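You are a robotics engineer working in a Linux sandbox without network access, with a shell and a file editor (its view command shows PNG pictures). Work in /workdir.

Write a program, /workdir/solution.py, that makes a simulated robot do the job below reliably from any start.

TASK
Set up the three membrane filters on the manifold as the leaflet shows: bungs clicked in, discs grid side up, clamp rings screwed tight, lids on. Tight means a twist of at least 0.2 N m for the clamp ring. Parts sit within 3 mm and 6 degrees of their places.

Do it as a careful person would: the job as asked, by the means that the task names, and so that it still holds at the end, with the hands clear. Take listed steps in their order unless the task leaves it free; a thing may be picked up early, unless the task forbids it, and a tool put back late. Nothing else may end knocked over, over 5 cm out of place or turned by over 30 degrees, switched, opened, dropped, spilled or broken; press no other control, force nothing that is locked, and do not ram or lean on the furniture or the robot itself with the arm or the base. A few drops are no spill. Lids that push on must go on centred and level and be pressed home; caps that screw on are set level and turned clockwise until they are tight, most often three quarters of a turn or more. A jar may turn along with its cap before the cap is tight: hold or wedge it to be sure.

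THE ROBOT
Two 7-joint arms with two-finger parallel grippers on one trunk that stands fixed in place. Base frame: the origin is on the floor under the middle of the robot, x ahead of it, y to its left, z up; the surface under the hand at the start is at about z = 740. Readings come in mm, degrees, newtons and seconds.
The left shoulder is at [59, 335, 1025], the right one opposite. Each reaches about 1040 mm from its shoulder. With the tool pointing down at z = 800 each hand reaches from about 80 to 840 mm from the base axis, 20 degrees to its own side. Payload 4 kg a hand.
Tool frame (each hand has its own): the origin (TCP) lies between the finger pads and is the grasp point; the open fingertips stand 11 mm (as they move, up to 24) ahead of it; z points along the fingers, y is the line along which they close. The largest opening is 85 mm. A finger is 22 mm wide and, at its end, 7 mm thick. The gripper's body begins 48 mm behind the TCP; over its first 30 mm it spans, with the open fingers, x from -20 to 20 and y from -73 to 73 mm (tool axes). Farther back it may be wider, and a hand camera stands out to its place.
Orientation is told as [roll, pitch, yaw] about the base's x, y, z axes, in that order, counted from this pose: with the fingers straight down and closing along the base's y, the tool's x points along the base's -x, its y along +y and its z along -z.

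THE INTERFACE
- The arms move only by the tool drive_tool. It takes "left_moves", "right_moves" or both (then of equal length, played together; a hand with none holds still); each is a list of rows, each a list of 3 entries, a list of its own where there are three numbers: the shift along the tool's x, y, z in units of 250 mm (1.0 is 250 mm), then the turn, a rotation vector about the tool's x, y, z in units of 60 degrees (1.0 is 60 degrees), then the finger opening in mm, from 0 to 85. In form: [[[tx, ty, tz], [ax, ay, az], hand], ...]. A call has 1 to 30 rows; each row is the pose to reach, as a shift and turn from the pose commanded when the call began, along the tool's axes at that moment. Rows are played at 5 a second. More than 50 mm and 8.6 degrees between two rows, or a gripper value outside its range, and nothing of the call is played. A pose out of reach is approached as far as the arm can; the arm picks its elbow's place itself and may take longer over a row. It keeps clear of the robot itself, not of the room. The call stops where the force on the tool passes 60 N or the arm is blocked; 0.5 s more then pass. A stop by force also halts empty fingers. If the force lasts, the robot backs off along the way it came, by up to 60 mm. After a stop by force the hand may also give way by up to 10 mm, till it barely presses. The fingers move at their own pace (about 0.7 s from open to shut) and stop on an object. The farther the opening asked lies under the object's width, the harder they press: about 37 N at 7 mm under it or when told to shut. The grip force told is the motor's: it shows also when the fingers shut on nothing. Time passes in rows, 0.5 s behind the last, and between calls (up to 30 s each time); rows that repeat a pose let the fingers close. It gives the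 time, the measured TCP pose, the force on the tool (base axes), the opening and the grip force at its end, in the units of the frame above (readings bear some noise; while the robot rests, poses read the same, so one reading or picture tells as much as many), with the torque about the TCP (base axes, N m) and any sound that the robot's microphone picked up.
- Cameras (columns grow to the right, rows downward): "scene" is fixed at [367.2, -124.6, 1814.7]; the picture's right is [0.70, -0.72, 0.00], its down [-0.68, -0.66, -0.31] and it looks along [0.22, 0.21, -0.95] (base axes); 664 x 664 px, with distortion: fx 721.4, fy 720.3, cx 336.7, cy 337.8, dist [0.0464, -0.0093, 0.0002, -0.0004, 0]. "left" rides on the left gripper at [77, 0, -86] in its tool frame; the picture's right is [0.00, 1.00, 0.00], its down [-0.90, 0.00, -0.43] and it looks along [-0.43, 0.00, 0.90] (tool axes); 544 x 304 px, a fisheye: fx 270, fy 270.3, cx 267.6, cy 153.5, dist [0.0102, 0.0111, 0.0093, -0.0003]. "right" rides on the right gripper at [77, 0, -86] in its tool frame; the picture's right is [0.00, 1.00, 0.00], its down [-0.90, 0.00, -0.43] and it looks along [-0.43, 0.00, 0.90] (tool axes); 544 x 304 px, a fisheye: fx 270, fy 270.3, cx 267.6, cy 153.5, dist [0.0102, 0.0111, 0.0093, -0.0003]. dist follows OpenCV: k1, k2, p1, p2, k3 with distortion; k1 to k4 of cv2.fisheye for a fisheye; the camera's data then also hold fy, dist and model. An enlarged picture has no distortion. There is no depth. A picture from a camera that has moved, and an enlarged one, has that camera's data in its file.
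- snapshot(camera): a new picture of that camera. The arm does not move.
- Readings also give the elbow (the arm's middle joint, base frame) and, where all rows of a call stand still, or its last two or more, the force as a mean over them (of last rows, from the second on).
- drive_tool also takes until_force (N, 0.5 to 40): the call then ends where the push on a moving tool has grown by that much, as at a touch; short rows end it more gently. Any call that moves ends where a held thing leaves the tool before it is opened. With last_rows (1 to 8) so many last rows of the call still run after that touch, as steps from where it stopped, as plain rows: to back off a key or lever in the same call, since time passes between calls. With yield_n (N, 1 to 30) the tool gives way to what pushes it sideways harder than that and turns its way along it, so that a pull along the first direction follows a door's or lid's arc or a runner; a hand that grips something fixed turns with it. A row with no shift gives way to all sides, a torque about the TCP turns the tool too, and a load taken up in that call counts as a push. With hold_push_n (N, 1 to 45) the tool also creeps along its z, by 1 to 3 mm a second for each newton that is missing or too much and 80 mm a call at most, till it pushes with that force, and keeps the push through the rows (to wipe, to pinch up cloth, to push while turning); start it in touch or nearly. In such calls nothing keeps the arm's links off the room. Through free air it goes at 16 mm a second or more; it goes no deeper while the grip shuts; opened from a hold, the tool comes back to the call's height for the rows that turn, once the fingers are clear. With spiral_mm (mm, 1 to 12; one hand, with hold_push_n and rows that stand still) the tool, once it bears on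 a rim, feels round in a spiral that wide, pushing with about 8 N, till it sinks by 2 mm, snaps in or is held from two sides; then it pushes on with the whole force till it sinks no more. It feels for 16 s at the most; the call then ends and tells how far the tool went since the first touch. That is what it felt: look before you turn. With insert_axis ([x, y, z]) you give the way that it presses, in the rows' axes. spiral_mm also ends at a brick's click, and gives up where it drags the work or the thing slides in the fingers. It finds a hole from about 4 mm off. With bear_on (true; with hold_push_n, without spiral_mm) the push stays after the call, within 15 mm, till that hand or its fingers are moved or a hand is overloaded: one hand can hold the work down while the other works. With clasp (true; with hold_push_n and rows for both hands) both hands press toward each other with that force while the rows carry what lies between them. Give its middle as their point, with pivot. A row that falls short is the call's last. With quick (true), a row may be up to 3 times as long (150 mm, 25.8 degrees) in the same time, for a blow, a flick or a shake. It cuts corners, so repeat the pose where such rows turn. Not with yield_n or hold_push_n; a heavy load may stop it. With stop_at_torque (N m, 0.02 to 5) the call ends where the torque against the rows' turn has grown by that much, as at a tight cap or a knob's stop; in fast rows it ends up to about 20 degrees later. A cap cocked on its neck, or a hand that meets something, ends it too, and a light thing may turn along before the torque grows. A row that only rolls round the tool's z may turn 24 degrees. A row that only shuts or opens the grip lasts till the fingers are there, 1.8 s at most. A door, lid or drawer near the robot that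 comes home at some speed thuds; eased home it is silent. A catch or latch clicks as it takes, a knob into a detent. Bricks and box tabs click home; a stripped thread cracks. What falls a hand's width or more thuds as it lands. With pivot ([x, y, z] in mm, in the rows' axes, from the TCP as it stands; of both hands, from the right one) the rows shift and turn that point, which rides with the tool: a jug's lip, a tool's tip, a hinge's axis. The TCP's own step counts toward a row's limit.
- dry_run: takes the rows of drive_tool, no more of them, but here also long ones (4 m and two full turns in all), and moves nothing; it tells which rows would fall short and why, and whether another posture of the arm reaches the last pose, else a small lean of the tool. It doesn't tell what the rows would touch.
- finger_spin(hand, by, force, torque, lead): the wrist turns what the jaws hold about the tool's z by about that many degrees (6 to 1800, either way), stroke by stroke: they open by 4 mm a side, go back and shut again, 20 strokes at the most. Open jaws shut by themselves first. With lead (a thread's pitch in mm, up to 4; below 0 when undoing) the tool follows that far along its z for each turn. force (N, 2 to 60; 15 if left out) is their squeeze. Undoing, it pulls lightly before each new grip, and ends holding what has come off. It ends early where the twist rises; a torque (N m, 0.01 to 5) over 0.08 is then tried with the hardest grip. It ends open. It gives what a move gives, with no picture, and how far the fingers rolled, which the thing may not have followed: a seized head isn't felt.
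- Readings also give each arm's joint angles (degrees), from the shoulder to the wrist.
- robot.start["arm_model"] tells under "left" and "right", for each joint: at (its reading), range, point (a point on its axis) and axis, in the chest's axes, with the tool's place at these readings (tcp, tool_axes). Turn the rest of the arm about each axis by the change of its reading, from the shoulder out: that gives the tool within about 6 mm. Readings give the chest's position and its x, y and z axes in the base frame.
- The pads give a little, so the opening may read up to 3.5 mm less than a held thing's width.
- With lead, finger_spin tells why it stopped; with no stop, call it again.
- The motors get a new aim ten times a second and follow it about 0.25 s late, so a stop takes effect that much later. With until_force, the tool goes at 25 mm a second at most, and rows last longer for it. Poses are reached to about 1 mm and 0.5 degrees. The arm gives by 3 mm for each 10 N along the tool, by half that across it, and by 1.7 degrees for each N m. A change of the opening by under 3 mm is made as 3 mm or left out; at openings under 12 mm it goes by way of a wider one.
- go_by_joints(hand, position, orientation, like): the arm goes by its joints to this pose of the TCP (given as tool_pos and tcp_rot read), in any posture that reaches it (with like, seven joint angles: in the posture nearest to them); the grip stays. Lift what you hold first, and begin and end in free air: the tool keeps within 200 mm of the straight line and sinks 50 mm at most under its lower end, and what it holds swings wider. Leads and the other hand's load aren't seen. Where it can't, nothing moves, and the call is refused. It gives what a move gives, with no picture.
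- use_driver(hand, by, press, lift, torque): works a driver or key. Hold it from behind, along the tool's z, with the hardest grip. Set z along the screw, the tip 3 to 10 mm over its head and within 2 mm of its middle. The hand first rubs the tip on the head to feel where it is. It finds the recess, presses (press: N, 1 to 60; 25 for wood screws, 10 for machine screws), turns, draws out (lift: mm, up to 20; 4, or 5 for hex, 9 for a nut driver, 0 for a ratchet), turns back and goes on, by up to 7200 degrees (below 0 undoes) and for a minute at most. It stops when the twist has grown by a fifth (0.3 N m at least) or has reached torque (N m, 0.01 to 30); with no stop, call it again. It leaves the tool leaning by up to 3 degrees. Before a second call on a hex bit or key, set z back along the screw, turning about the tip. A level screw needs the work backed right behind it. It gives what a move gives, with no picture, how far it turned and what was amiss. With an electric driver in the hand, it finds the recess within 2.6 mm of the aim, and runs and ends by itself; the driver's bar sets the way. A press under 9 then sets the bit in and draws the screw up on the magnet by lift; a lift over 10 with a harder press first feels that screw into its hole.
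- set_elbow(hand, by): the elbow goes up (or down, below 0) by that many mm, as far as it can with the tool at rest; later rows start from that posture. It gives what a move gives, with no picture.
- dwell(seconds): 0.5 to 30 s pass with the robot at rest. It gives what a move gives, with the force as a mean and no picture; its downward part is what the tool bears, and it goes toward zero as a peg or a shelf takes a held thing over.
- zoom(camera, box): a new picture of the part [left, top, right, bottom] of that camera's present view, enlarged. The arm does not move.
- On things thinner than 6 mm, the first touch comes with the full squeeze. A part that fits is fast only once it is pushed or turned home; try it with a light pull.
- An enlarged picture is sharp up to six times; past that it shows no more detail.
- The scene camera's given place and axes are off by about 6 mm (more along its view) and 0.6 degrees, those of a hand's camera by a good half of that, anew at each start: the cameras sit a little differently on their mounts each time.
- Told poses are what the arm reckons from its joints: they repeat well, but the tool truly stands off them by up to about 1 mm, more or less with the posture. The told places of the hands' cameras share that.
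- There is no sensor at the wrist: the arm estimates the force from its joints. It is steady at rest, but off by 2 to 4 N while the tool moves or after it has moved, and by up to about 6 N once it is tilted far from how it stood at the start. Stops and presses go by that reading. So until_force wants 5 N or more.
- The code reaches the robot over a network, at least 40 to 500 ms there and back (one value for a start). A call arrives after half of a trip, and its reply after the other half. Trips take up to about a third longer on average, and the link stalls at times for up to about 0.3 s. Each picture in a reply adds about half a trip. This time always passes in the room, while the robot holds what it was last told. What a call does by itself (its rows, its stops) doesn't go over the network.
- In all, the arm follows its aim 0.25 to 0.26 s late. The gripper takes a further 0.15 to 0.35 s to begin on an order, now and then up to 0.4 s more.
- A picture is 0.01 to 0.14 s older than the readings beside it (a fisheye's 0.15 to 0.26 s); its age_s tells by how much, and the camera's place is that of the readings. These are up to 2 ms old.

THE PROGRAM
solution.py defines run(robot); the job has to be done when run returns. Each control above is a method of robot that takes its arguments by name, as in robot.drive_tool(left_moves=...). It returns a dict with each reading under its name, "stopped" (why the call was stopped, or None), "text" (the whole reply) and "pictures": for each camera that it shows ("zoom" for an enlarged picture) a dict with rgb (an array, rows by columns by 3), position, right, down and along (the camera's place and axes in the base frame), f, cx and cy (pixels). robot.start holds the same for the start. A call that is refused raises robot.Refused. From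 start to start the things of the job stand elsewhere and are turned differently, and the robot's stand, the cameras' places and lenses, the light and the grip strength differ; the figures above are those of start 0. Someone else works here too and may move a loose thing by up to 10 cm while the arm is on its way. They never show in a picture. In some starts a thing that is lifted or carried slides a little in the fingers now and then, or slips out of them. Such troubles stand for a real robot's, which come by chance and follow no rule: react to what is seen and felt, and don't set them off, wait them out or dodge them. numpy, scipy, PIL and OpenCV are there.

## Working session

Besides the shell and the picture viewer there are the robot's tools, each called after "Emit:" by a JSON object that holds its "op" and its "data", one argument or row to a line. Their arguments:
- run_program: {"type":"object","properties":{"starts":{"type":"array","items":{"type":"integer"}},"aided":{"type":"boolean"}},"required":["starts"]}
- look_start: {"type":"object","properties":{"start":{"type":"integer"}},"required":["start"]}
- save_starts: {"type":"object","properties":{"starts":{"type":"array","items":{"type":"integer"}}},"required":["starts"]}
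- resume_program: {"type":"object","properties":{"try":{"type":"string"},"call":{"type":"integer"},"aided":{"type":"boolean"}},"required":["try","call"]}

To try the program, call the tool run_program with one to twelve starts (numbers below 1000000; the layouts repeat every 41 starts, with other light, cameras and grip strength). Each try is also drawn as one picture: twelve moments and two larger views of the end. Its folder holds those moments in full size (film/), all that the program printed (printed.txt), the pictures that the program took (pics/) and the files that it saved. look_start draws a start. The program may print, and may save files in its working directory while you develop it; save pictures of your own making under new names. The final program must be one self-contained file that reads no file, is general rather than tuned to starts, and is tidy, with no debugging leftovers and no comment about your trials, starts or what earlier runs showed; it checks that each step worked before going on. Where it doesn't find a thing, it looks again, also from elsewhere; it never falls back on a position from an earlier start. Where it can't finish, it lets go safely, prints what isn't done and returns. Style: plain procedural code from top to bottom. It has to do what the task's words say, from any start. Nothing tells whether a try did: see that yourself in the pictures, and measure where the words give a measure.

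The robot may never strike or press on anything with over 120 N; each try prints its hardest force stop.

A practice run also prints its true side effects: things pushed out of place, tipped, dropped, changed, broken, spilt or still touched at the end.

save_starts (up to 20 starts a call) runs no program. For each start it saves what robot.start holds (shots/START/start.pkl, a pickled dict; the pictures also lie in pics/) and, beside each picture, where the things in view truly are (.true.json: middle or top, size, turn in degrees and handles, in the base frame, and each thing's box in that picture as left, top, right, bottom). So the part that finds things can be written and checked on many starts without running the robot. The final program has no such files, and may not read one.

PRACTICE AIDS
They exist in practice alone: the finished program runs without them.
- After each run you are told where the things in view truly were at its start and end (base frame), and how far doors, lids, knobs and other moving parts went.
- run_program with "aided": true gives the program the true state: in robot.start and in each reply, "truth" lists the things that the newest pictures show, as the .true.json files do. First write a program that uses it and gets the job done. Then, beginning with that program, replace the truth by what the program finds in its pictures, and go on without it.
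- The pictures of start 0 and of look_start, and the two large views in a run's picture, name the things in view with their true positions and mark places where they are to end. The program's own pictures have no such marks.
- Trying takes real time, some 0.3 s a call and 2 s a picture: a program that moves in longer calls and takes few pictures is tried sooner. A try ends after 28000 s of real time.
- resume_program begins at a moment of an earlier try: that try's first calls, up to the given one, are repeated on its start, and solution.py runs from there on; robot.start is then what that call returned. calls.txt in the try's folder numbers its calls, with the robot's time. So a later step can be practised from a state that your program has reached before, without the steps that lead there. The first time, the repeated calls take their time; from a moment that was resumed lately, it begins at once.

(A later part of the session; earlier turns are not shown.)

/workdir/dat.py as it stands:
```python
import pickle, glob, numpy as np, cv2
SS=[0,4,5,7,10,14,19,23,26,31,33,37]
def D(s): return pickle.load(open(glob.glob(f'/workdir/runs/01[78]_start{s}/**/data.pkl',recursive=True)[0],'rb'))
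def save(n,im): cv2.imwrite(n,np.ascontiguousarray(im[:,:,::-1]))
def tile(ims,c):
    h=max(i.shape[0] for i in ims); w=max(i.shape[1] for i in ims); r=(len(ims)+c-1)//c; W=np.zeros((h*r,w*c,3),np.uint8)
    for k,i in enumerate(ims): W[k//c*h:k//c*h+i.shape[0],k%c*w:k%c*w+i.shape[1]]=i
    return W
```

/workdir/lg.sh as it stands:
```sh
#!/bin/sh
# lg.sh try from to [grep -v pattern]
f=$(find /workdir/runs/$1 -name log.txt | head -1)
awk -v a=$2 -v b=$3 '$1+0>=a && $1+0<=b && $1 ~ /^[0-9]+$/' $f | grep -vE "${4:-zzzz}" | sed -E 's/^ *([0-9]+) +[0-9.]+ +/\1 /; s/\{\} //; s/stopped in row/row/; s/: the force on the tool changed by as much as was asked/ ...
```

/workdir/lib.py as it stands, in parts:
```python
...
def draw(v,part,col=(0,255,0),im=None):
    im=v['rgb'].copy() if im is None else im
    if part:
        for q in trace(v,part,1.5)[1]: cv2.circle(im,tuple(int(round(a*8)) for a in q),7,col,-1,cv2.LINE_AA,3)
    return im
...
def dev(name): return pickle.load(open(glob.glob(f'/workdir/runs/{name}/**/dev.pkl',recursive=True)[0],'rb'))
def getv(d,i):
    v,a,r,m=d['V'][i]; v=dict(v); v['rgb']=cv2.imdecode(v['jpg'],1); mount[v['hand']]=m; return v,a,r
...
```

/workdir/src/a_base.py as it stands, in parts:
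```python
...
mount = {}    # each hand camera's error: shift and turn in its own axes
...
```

```bash
cd /workdir && W=175 ./lg.sh 037_start238 242 251 '^ *[0-9]+ +[0-9.]+ +\. |travel|> ' | head -14; echo ...;  W=175 ./lg.sh 037_start238 307 317 '^ *[0-9]+ +[0-9.]+ +\. |travel|> ' | head -14; echo ...; W=175 ./lg.sh 037_start238 344 464 '^ *[0-9]+ +[0-9.]+ +\. g|travel|> |locate (socket|bung|holder@\[7)|find_|sits|hover|review|measure_stack|< survey|fetch' | grep -vE '\. d' | cut -c1-175 | head -50
```

```text
242 < locate holder@[747.9 194.3 796.0]^[0.0 0.0] 4 2 () = holder@[748.4 194.2 796.5]^[-0.7 0.1] sh0.69 #37
242 < sits_right = True
242 < add_part = None
242 < plan_grasp holder@[520.0 199.0 742.0]^[0.0 0.0] stack[745.3 99.3 0.0] (left,right) = (left,0,12,[21.8 30.0 0.0 104.1 14.9 39.4 -62.8])
247 < locate holder@[520.0 199.0 742.0]^[0.0 0.0] 14 1 = None #38
247 < locate holder@[520.0 199.0 742.0]^[0.0 0.0] 14 30 ([1.0 0.0 -0.0],[0.7 0.7 -0.0],[0.0 1.0 -0.0],[-0.7 0.7 0.0]) = None #39
247 < locate holder@[520.0 199.0 800.0]^[-0.0 -0.0]v 14 3 = None #40
248 < step_aside left = None
250 < locate holder@[520.0 199.0 742.0]^[0.0 0.0] 14 1 = None #41
250 < locate holder@[520.0 199.0 742.0]^[0.0 0.0] 14 30 ([1.0 0.0 -0.0],[0.7 0.7 -0.0],[0.0 1.0 -0.0],[-0.7 0.7 0.0]) = None #42
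250 < locate holder@[520.0 199.0 800.0]^[-0.0 -0.0]v 14 3 = None #43
250 < reach_for = None
250 < pick_up = None
250 < fetch = None
...
307 < locate holder@[745.1 99.4 796.0]^[0.0 0.0] 4 2 () = holder@[745.5 99.6 796.2]^[-0.3 0.1] sh0.72 #54
307 < sits_right = True
307 < add_part = None
307 < plan_grasp holder@[494.9 436.8 754.2]^[-9.7 -73.7] stack[741.7 5.1 0.0] (left,right) = (left,0,-28,[25.8 41.6 0.0 110.6 56.1 61.1 -149.0])
313 < locate holder@[494.9 436.8 754.2]^[-9.7 -73.7] 14 1 = None #55
313 < locate holder@[494.9 436.8 754.2]^[-9.7 -73.7] 14 30 ([-0.0 -0.2 -1.0],[0.7 -0.3 -0.7],[1.0 -0.2 -0.0],[0.7 0.0 0.7]) = None #56
313 < locate holder@[485.1 381.2 767.2]^[9.7 73.7]v 14 3 = None #57
314 < step_aside left = None
316 < locate holder@[494.9 436.8 754.2]^[-9.7 -73.7] 14 1 = None #58
316 < locate holder@[494.9 436.8 754.2]^[-9.7 -73.7] 14 30 ([-0.0 -0.2 -1.0],[0.7 -0.3 -0.7],[1.0 -0.2 -0.0],[0.7 0.0 0.7]) = None #59
316 < locate holder@[485.1 381.2 767.2]^[9.7 73.7]v 14 3 = None #60
316 < reach_for = None
316 < pick_up = None
316 < fetch = None
...
344 < locate bung@[744.7 5.1 794.0]^[0.0 0.0] 8 0.50 = bung@[742.6 4.7 793.8]^[0.2 -0.1] sh0.82 #65
344 < plan_grasp holder@[464.3 82.0 754.2]^[-77.0 0.0] stack[742.6 4.6 0.0] (left,right) = (right,0,35,[71.9 38.6 0.0 108.6 70.2 42.5 49.8])
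353 < locate holder@[464.3 82.0 754.2]^[-77.0 0.0] 14 1 = None #66
353 < locate holder@[464.3 82.0 754.2]^[-77.0 0.0] 14 30 ([-0.2 0.0 -1.0],[-0.2 -0.7 -0.7],[-0.0 -1.0 -0.0],[0.2 -0.7 0.7]) = None #67
353 < locate holder@[407.7 82.0 767.2]^[77.0 -0.0]v 14 3 = None #68
354 < step_aside right = None
356 < locate holder@[464.3 82.0 754.2]^[-77.0 0.0] 14 1 = None #69
356 < locate holder@[464.3 82.0 754.2]^[-77.0 0.0] 14 30 ([-0.2 0.0 -1.0],[-0.2 -0.7 -0.7],[-0.0 -1.0 -0.0],[0.2 -0.7 0.7]) = None #70
356 < locate holder@[407.7 82.0 767.2]^[77.0 -0.0]v 14 3 = None #71
356 < reach_for = None
356 < pick_up = None
383 < locate holder@[741.7 5.1 796.0]^[0.0 0.0] 4 2 () = None #72
383 < locate holder@[741.7 5.1 796.0]^[0.0 0.0] 14 30 ([1.0 0.0 0.0],[0.7 0.7 0.0],[0.0 1.0 0.0],[-0.7 0.7 0.0]) = None #73
384 < step_aside left = None
386 < locate holder@[741.7 5.1 796.0]^[0.0 0.0] 4 2 () = None #74
386 < locate holder@[741.7 5.1 796.0]^[0.0 0.0] 14 30 ([1.0 0.0 0.0],[0.7 0.7 0.0],[0.0 1.0 0.0],[-0.7 0.7 0.0]) = None #75
388 < locate bung@[741.7 5.1 794.0]^[0.0 0.0] 8 0.50 = bung@[742.6 4.7 793.9]^[0.1 -0.1] sh0.81 #76
388 < plan_grasp holder@[464.3 175.0 754.2]^[-77.0 0.0] stack[742.7 4.6 0.0] (left,right) = (right,0,-28,[78.0 48.5 0.0 91.8 68.0 52.8 -128.3])
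396 < locate holder@[464.3 175.0 754.2]^[-77.0 0.0] 14 1 = None #77
396 < locate holder@[464.3 175.0 754.2]^[-77.0 0.0] 14 30 ([-0.2 0.0 -1.0],[-0.2 -0.7 -0.7],[-0.0 -1.0 -0.0],[0.2 -0.7 0.7]) = holder@[455.5 185.5 751.9]^[-87.1 -0.0]v sh0.55 
396 < locate holder@[407.7 175.0 767.2]^[77.0 -0.0]v 14 3 = None #79
396 < plan_grasp holder@[452.8 184.8 766.8]^[-87.1 -0.0]v sh0.40 stack[742.7 4.6 0.0] (left,right) = (right,0,-28,[84.8 57.1 0.0 91.7 80.6 66.1 -145.6])
399 < locate holder@[452.8 184.8 766.8]^[-87.1 -0.0]v sh0.40 14 1 = None #80
399 < locate holder@[452.8 184.8 766.8]^[-87.1 -0.0]v sh0.40 14 30 ([0.1 0.0 -1.0],[0.0 -0.7 -0.7],[0.0 -1.0 -0.0],[-0.0 -0.7 0.7]) = None #81
399 < locate holder@[394.9 184.8 763.9]^[87.1 0.0] 14 3 = None #82
400 < step_aside right = None
402 < locate holder@[452.8 184.8 766.8]^[-87.1 -0.0]v sh0.40 14 1 = None #83
402 < locate holder@[452.8 184.8 766.8]^[-87.1 -0.0]v sh0.40 14 30 ([0.1 0.0 -1.0],[0.0 -0.7 -0.7],[0.0 -1.0 -0.0],[-0.0 -0.7 0.7]) = holder@[449.6 189.6 780.7]^[-76.7 -0.0]v 
402 < locate holder@[394.9 184.8 763.9]^[87.1 0.0] 14 3 = None #85
402 < plan_grasp holder@[449.6 189.6 780.7]^[-76.7 -0.0]v sh0.34 stack[742.7 4.6 0.0] (left,right) = (right,0,-42,[84.2 54.8 0.0 90.7 77.2 63.5 -141.0])
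405 < locate holder@[449.6 189.6 780.7]^[-76.7 -0.0]v sh0.34 14 1 = holder@[448.7 191.5 786.0]^[-76.5 -0.2]v sh0.35 #86
405 < locate holder@[449.6 189.6 780.7]^[-76.7 -0.0]v sh0.34 14 30 ([0.2 0.0 -1.0],[0.2 -0.7 -0.7],[0.0 -1.0 -0.0],[-0.2 -0.7 0.7]) = holder@[448.7 191.5 786.1]^[-76.5 -0.2]v 
405 < locate holder@[393.1 189.6 767.4]^[76.7 0.0] 14 3 = None #88
408 < locate holder@[448.7 191.5 786.0]^[-76.5 -0.2]v sh0.32 6 1 = None #89
408 < locate holder@[448.7 191.5 786.0]^[-76.5 -0.2]v sh0.32 6 30 ([0.2 0.0 -1.0],[0.2 -0.7 -0.7],[0.0 -1.0 -0.0],[-0.2 -0.7 0.7]) = None #90
408 < locate holder@[392.3 191.3 772.5]^[76.5 0.2] 6 3 = None #91
409 < step_aside right = None
411 < locate holder@[448.7 191.5 786.0]^[-76.5 -0.2]v sh0.32 14 1 = None #92
411 < locate holder@[448.7 191.5 786.0]^[-76.5 -0.2]v sh0.32 14 30 ([0.2 0.0 -1.0],[0.2 -0.7 -0.7],[0.0 -1.0 -0.0],[-0.2 -0.7 0.7]) = None #93
411 < locate holder@[392.3 191.3 772.5]^[76.5 0.2] 14 3 = None #94
411 < reach_for = None
411 < pick_up = None
439 < locate holder@[741.7 5.1 796.0]^[0.0 0.0] 4 2 () = None #95
439 < locate holder@[741.7 5.1 796.0]^[0.0 0.0] 14 30 ([1.0 0.0 0.0],[0.7 0.7 0.0],[0.0 1.0 0.0],[-0.7 0.7 0.0]) = None #96
440 < step_aside left = None
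442 < locate holder@[741.7 5.1 796.0]^[0.0 0.0] 4 2 () = None #97
442 < locate holder@[741.7 5.1 796.0]^[0.0 0.0] 14 30 ([1.0 0.0 0.0],[0.7 0.7 0.0],[0.0 1.0 0.0],[-0.7 0.7 0.0]) = None #98
444 < locate bung@[741.7 5.1 794.0]^[0.0 0.0] 8 0.50 = bung@[742.5 4.5 794.0]^[0.1 -0.1] sh0.81 #99
444 < plan_grasp holder@[507.6 198.3 754.2]^[-66.3 19.5] stack[742.6 4.5 0.0] (left,right) = (right,0,45,[68.7 58.6 0.0 54.0 34.2 70.3 78.6])
454 < locate holder@[507.6 198.3 754.2]^[-66.3 19.5] 14 1 = holder@[506.2 196.4 752.9]^[-67.0 18.7] sh0.37 #100
```

```bash
cd /workdir && python - <<'E'
from lib import *
d=dev('037_start238')
ims=[]
for k in (2,):
    views,m,st=d['S'][k]; mount['left']=m
    for i in (0,5,4,6): ims.append(views[i]['rgb'])
for i in (38,55,100,101):
    v,a,r=getv(d,i); im=draw(v,r or a[0]); ims.append(cv2.resize(im,(304,304)))
W=np.zeros((304*3,1216,3),np.uint8)
for k,im in enumerate(ims[:4]): W[k//2*304:k//2*304+304,k%2*544:k%2*544+544]=im
for k,im in enumerate(ims[4:]): W[608:,k*304:k*304+304]=im
save('m1.png',W)
E
grep -A1 '< find_parts' runs/037_start238/log.txt | grep -o 'holder@[^|]*' | head -12 | tr '\n' '|' ; W=150 ./lg.sh 037_start238 454 464 'travel|> |locate' | head -16
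```

```text
holder@[484.0 370.0 742.0]^[0.0 0.0] sc1.21 |holder@[517.0 199.0 742.0]^[0.0 0.0] sc1.13 |holder@[844.0 337.0 742.0]^[0.0 0.0] sc0.91 |holder@[484.0 367.0 742.0]^[0.0 0.0] sc1.34 |holder@[520.0 199.0 742.0]^[0.0 0.0] sc1.18 |holder@[847.0 337.0 742.0]^[0.0 0.0] sc0.91 |holder@[484.0 367.0 742.0]^[0.0 0.0] sc1.09 |holder@[494.9 436.8 754.2]^[-9.7 -73.7] sc0.68|holder@[464.3 82.0 754.2]^[-77.0 0.0] sc0.71|holder@[464.3 175.0 754.2]^[-77.0 0.0] sc0.69|holder@[507.6 198.3 754.2]^[-66.3 19.5] sc0.58|holder@[464.3 151.0 754.2]^[-77.0 0.0] sc0.74|455 . d r [447.3,215.2,822.2] [2.3,-30.9,-15.0] F [0.8,1.1,2.4] op 64.4 0.2 
456 . d r [447.0,214.8,821.5] [2.2,-30.8,-14.9] F [0.9,1.2,2.2] op 64.4 0.0 
458 . d r [447.1,214.8,823.0] [2.4,-31.3,-15.1] F [1.4,1.7,1.4] op 64.4 0.0 
458 < reach_for = (right,0,45)
459 . d r [446.6,215.0,783.2] [2.4,-31.3,-15.1] F [0.7,0.9,1.9] op 64.4 0.1 
460 . d r [446.5,214.9,778.2] [2.4,-31.3,-15.1] F [1.4,0.9,1.8] op 64.4 0.0 
460 < feel_along right [446.4 214.8 779.0] [-0.0 -0.0 -1.0] (4,0) 8 = -0.80
461 . d r [446.5,215.0,778.6] [2.4,-31.3,-15.1] F [1.4,1.0,2.2] op 49.1 17.8 
461 < close_on right holder@[506.4 200.8 753.8]^[-70.9 13.1] sh0.69 0 = True
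462 . d r [446.2,214.7,854.0] [2.5,-31.2,-15.1] F [0.9,0.3,1.7] op 46.0 0.0 STOP row 5 (right hand): the held thing left the tool; the commanded pose 
462 < pick_up = (right,0)
463 . d r [446.2,214.7,854.0] [2.4,-31.3,-15.1] F [0.8,0.3,1.7] op 56.4 0.1 heard: thud 
463 < put_back = None
463 < fetch = None
464 . d r [446.6,214.7,889.8] [2.6,-31.3,-15.1] F [0.6,1.1,1.1] op 56.4 0.0 
```

View /workdir/m1.png

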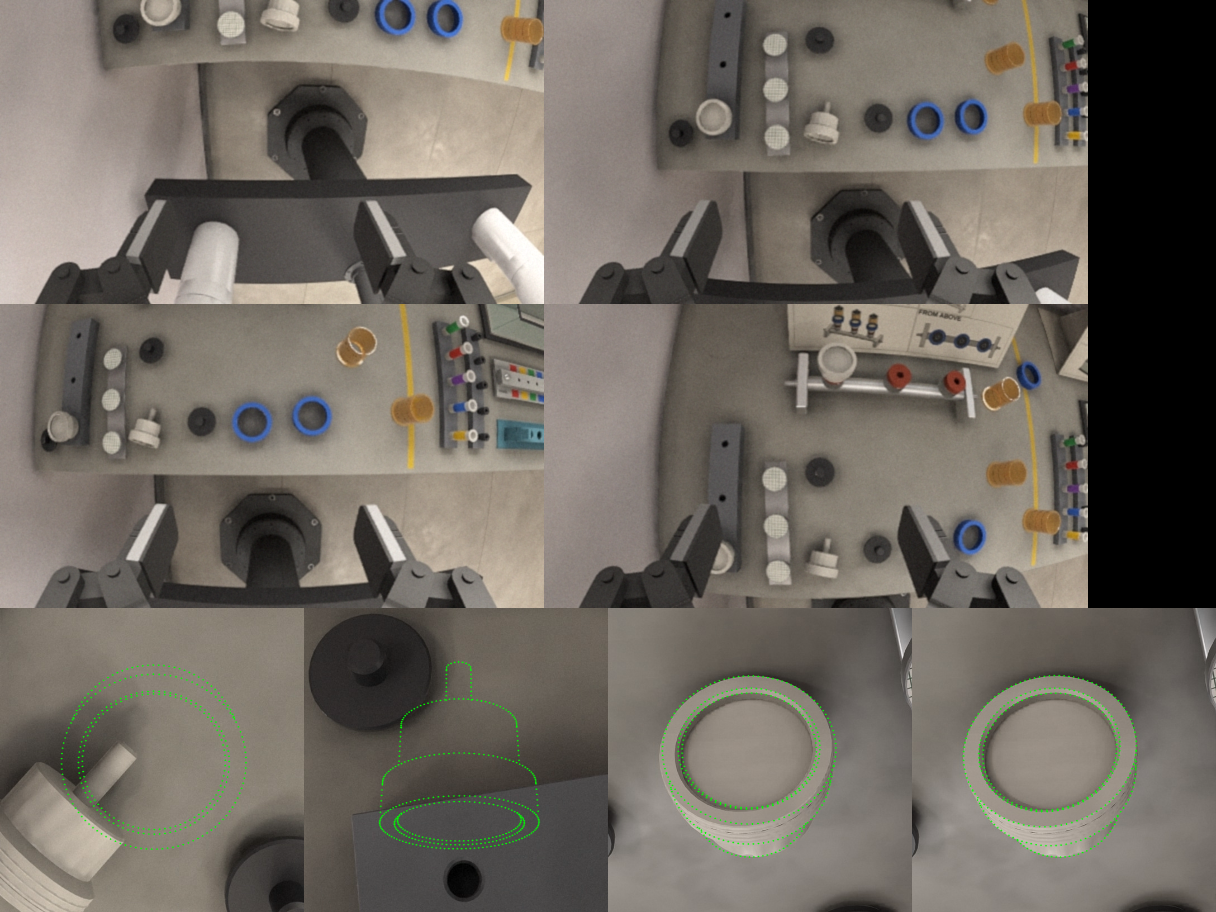

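```bash
cd /workdir; wc -l src/*.py; cat src/a_base.py
```

```text
  230 src/a_base.py
  266 src/b_motion.py
  233 src/c_vision.py
  243 src/d_survey.py
  273 src/e_grasp.py
  358 src/f_build.py
 1603 total
"""Sets up three membrane filters on a vacuum manifold.

The hand cameras survey the table and calibrate themselves on a clamp ring. Every part is a solid
of revolution, so one edge model serves to find it on the table, to measure how it sits in the
fingers and to check it on the manifold. Lengths are in mm, angles in degrees, forces in N.
"""
from itertools import product

import cv2
import numpy as np
from scipy.optimize import least_squares
from scipy.spatial.transform import Rotation

HANDS = ("left", "right")
AHEAD, LEFT, UP = np.eye(3)
FINGERS_DOWN = np.diag([-1.0, 1.0, -1.0])
TABLE = 740.0
REST = {"left": (335, 310, 1235), "right": (340, -430, 1120)}

# The parts in the leaflet's order, and the height of each one's underside once it is in place.
ORDER = ("socket", "bung", "holder", "disc", "funnel", "ring", "lid")
SEAT = dict(zip(ORDER, TABLE + np.array([48, 54, 56, 110, 114, 110, 171])))
SOCKET_PITCH = 95.0
DISC_BAR = 15.0

# Each part as tubes (inner radius, outer radius, from height, to height) and rims (radius, height).
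TUBES = {
    "socket": [(14.15, 17.45, 4, 18.8), (15.4, 17.45, 18.8, 20)],
    "bung": [(4.75, 13.8, 0.7, 14.6), (4.75, 17.5, 14.6, 24.8), (6.2, 17.5, 24.8, 26)],
    "holder": [(0, 4.5, 0, 24), (0, 20, 24, 45), (0, 24.95, 45, 54), (19.45, 24.95, 54, 57), (20.4, 24.95, 57, 58)],
    "disc": [(0, 18.95, 1, 6)],
    "funnel": [(19.65, 24.45, 0.5, 5), (19.65, 21.95, 5, 64)],
    "ring": [(25.4, 29.5, 1, 18), (22.6, 29.5, 18, 20)],
    "lid": [(0, 18.5, 0, 7), (0, 23, 7, 10), (0, 22, 10, 11), (0, 7, 11, 25.5), (0, 5.5, 25.5, 27)],
}
RIMS = {
    "socket": [(17.45, 20), (15.4, 20), (14.15, 18.8)],
    "bung": [(17.5, 26), (6.2, 26), (4.75, 24.8), (17.5, 14.6), (13.8, 0.7), (4.75, 0.7)],
    "holder": [(24.95, 58), (20.4, 58), (19.45, 57), (24.95, 45), (20, 24), (4.5, 0)],
    "disc": [(18.2, 6), (18.95, 6), (18.95, 1)],
    "funnel": [(21.95, 64), (19.65, 64), (24.45, 0.5)],
    "ring": [(29.5, 20), (22.6, 20), (29.5, 1), (25.4, 1)],
    "lid": [(23, 10), (22, 11), (23, 7), (5.5, 27), (7, 25.5), (18.5, 0)],
}
HEIGHT = {kind: tubes[-1][3] for kind, tubes in TUBES.items()}
RADIUS = {kind: max(tube[1] for tube in tubes) for kind, tubes in TUBES.items()}

# How far above level a part's axis points in the ways it can lie when it is not upright.
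FALLEN = {"bung": (-90, 0, 15), "holder": (13,), "disc": (), "funnel": (-90, -2), "ring": (-90, 0), "lid": (-90, -46)}

# Grips from a part's top and from its underside: width, opening to ask, height of the fingertips.
GRIP = {
    "bung": ((34, 30, 16.5), (27, 23, 11)),
    "holder": ((49.6, 46, 43), (39.6, 36, 37)),
    "disc": ((38, 35.5, 0.4), (38, 35.5, 5.2)),
    "funnel": ((43.5, 39.5, 40), (48.5, 45, 10)),
    "ring": ((58.4, 54, 10.5), (58.4, 54, 9)),
    "lid": ((14, 12, 12.5), (37, 34, 6)),
}

now = {}      # the newest readings
arms = {}     # each arm's joint model and rest posture
aim = {}      # the pose last commanded of each hand
asked = {}    # the finger opening last asked of each hand
held = {}     # for a hand that carries a part: the part, in the tool's frame
lens = {}     # each hand camera as told, in the tool's frame
mount = {}    # each hand camera's error: shift and turn in its own axes
world = {}    # loose parts, stacks on the manifold, boxes to keep clear of, and what has happened


# ---------------------------------------------------------------- geometry and kinematics

def unit(v):
    return v / (np.linalg.norm(v, axis=-1, keepdims=True) + 1e-12)


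def angle(a, b):
    return float(np.degrees(np.arccos(np.clip(a @ b, -1, 1))))


def apart(a, b):
    """Distance as seen from above."""
    return float(np.hypot(a[0] - b[0], a[1] - b[1]))


def turn(axis, degrees):
    return Rotation.from_rotvec(np.multiply.outer(np.radians(degrees), axis)).as_matrix()


def towards(a, b):
    """The smallest turn that takes direction a to direction b."""
    return turn(unit(np.cross(a, b)), angle(a, b))


def frame(axis):
    """Axes whose z is this axis and whose y is level."""
    side = LEFT if abs(axis[2]) > 0.99 else np.cross(UP, axis)
    front = unit(np.cross(side, axis))
    return np.column_stack([front, np.cross(axis, front), axis])


def attitude(yaw, lean):
    """Tool axes with the fingers down, leaning about the line along which they close."""
    return turn(UP, yaw) @ FINGERS_DOWN @ turn(LEFT, lean)


def grid(xs, ys, zs=(0,)):
    return np.stack(np.meshgrid(xs, ys, zs, indexing="ij"), -1).reshape(-1, 3).astype(float)


def make_part(kind, base, axis=UP):
    """A part by the middle of its underside and the direction to its top."""
    return {"kind": kind, "base": np.array(base, float), "axis": np.array(axis, float)}


def moved(part, place, spin):
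    return make_part(part["kind"], place + spin @ part["base"], spin @ part["axis"])


def relative(part, place, spin):
    return make_part(part["kind"], (part["base"] - place) @ spin, part["axis"] @ spin)


def middle(part):
    return part["base"] + part["axis"] * HEIGHT[part["kind"]] / 2


def times_listed(part, others):
    """How many of the others are of this part's kind and at its spot."""
    return sum(p["kind"] == part["kind"] and apart(middle(p), middle(part)) < 12 for p in others)


def seated(kind, stack):
    return make_part(kind, stack["place"] + SEAT[kind] * UP)


def skin(part):
    """Points on the part's outer edges."""
    a = np.radians(np.arange(0, 360, 45))
    rings = [np.c_[r * np.cos(a), r * np.sin(a), 0 * a + z] for _, r, *ends in TUBES[part["kind"]] for z in ends]
    return part["base"] + np.vstack(rings + [np.zeros(3)]) @ frame(part["axis"]).T


def pose(hand):
    spin = Rotation.from_euler("xyz", now[hand + "_tcp_rot"], degrees=True)
    return np.array(now[hand + "_tool_pos"], float), spin.as_matrix() @ FINGERS_DOWN


def joints(hand):
    return np.array(now[hand + "_joint angles"], float)


def other(hand):
    return HANDS[1 - HANDS.index(hand)]


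def forward(hand, q):
    """Tool places, tool axes, joint points and joint axes for rows of joint angles."""
    arm = arms[hand]
    spin, shift = np.tile(np.eye(3), (len(q), 1, 1)), np.zeros((len(q), 3))
    points, axes = [], []
    for point, axis, change in zip(arm["point"], arm["axis"], (q - arm["at"]).T):
        points.append(spin @ point + shift)
        axes.append(spin @ axis)
        spin = spin @ turn(axis, change)
        shift = points[-1] - spin @ point
    return spin @ arm["tcp"] + shift, spin @ arm["axes"], np.stack(points, 1), np.stack(axes, 1)


def inverse(hand, places, spins, near=None):
    """Elbow-up joint angles for tool poses, and the degrees left to the nearest limit."""
    arm = arms[hand]
    shoulder, elbow, wrist = arm["point"][[1, 3, 5]]
    upper, fore = np.linalg.norm(elbow - shoulder), np.linalg.norm(wrist - elbow)
    goal = places - np.linalg.norm(arm["tcp"] - wrist) * spins[..., 2]
    span = goal - [*arm["point"][0, :2], shoulder[2]]
    reach = np.clip(np.linalg.norm(span, axis=1), 200, upper + fore - 2)
    q = np.zeros((len(goal), 7))
    q[:, 0] = np.arctan2(span[:, 1], span[:, 0]) * arm["axis"][0, 2]
    q[:, 1] = np.arccos(unit(span)[:, 2]) - np.arccos((reach**2 + upper**2 - fore**2) / (2 * upper * reach))
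    q[:, 3] = np.arccos((reach**2 - upper**2 - fore**2) / (2 * upper * fore))
    q = np.degrees(q)
    if near is not None:
        q[:, 2] = near[..., 2]
    for _ in range(7):
        _, _, points, axes = forward(hand, q)
        lever = np.cross(axes[:, [0, 1, 3]], points[:, [5]] - points[:, [0, 1, 3]])
        step = np.linalg.solve(lever @ lever.transpose(0, 2, 1) + 4 * np.eye(3),
                               lever @ (goal - points[:, 5])[:, :, None])
        q[:, [0, 1, 3]] += np.clip(np.degrees(step[:, :, 0]), -25, 25)
    _, straight, points, axes = forward(hand, q)
    basis = np.stack([np.cross(axes[:, 5], axes[:, 4]), axes[:, 5], axes[:, 4]], 2)
    m = basis.transpose(0, 2, 1) @ spins @ straight.transpose(0, 2, 1) @ basis
    q[:, 4] = np.degrees(np.arctan2(m[:, 1, 2], m[:, 0, 2]))
    q[:, 5] = np.degrees(np.arccos(np.clip(m[:, 2, 2], -1, 1)))
    q[:, 6] = np.degrees(np.arctan2(m[:, 2, 1], -m[:, 2, 0]))
    mirror = (q * [1, 1, 1, 1, 1, -1, 1] + [180, 180, 180, 180, 360, 180, 360]) % 360 - 180
    if near is None:
        swap = np.abs(q[:, 4]) > 100
    else:
        swap = np.abs(mirror - near)[:, 4:6].sum(1) < np.abs(q - near)[:, 4:6].sum(1)
    q = np.where(swap[:, None], mirror, q)
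    slack = np.minimum(q - arm["range"][:, 0], arm["range"][:, 1] - q).min(1)
    slack = np.minimum(slack, np.minimum(q[:, 3] - 18, np.abs(q[:, 5]) - 8))
    slack[np.linalg.norm(goal - points[:, 5], axis=1) > 1] = -99
    return q, slack


def read_robot(start):
    now.update(start)
    world.update(parts=[], phantoms=[], tried=[], dropped=set(), stacks=[], snaps=[], surveys=0)
    world.update(manifold=[], room=[], clutter=[], bumps=[], wall=0.0, front=0.0)
    held.clear()
    origin, chest = np.array(start["chest position"]), np.array(start["chest axes"])
    for hand in HANDS:
        model, picture = start["arm_model"][hand], start["pictures"][hand]
        arms[hand] = {
            "at": np.array(model["at"]),
            "range": np.array(model["range"]),
            "point": origin + np.array(model["point"]) @ chest,
            "axis": unit(np.array(model["axis"]) @ chest),
            "tcp": origin + np.array(model["tcp"]) @ chest,
            "axes": Rotation.from_matrix((np.array(model["tool_axes"]) @ chest).T).as_matrix(),
        }
        arms[hand]["rest"] = inverse(hand, np.array([REST[hand]]), attitude(180, 0))[0][0]
        place, spin = aim[hand] = pose(hand)
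        lens[hand] = {**picture, "position": (picture["position"] - place) @ spin}
        lens[hand].update({name: picture[name] @ spin for name in ("right", "down", "along")})
        mount[hand] = np.zeros(6)
        asked[hand] = 85.0
```

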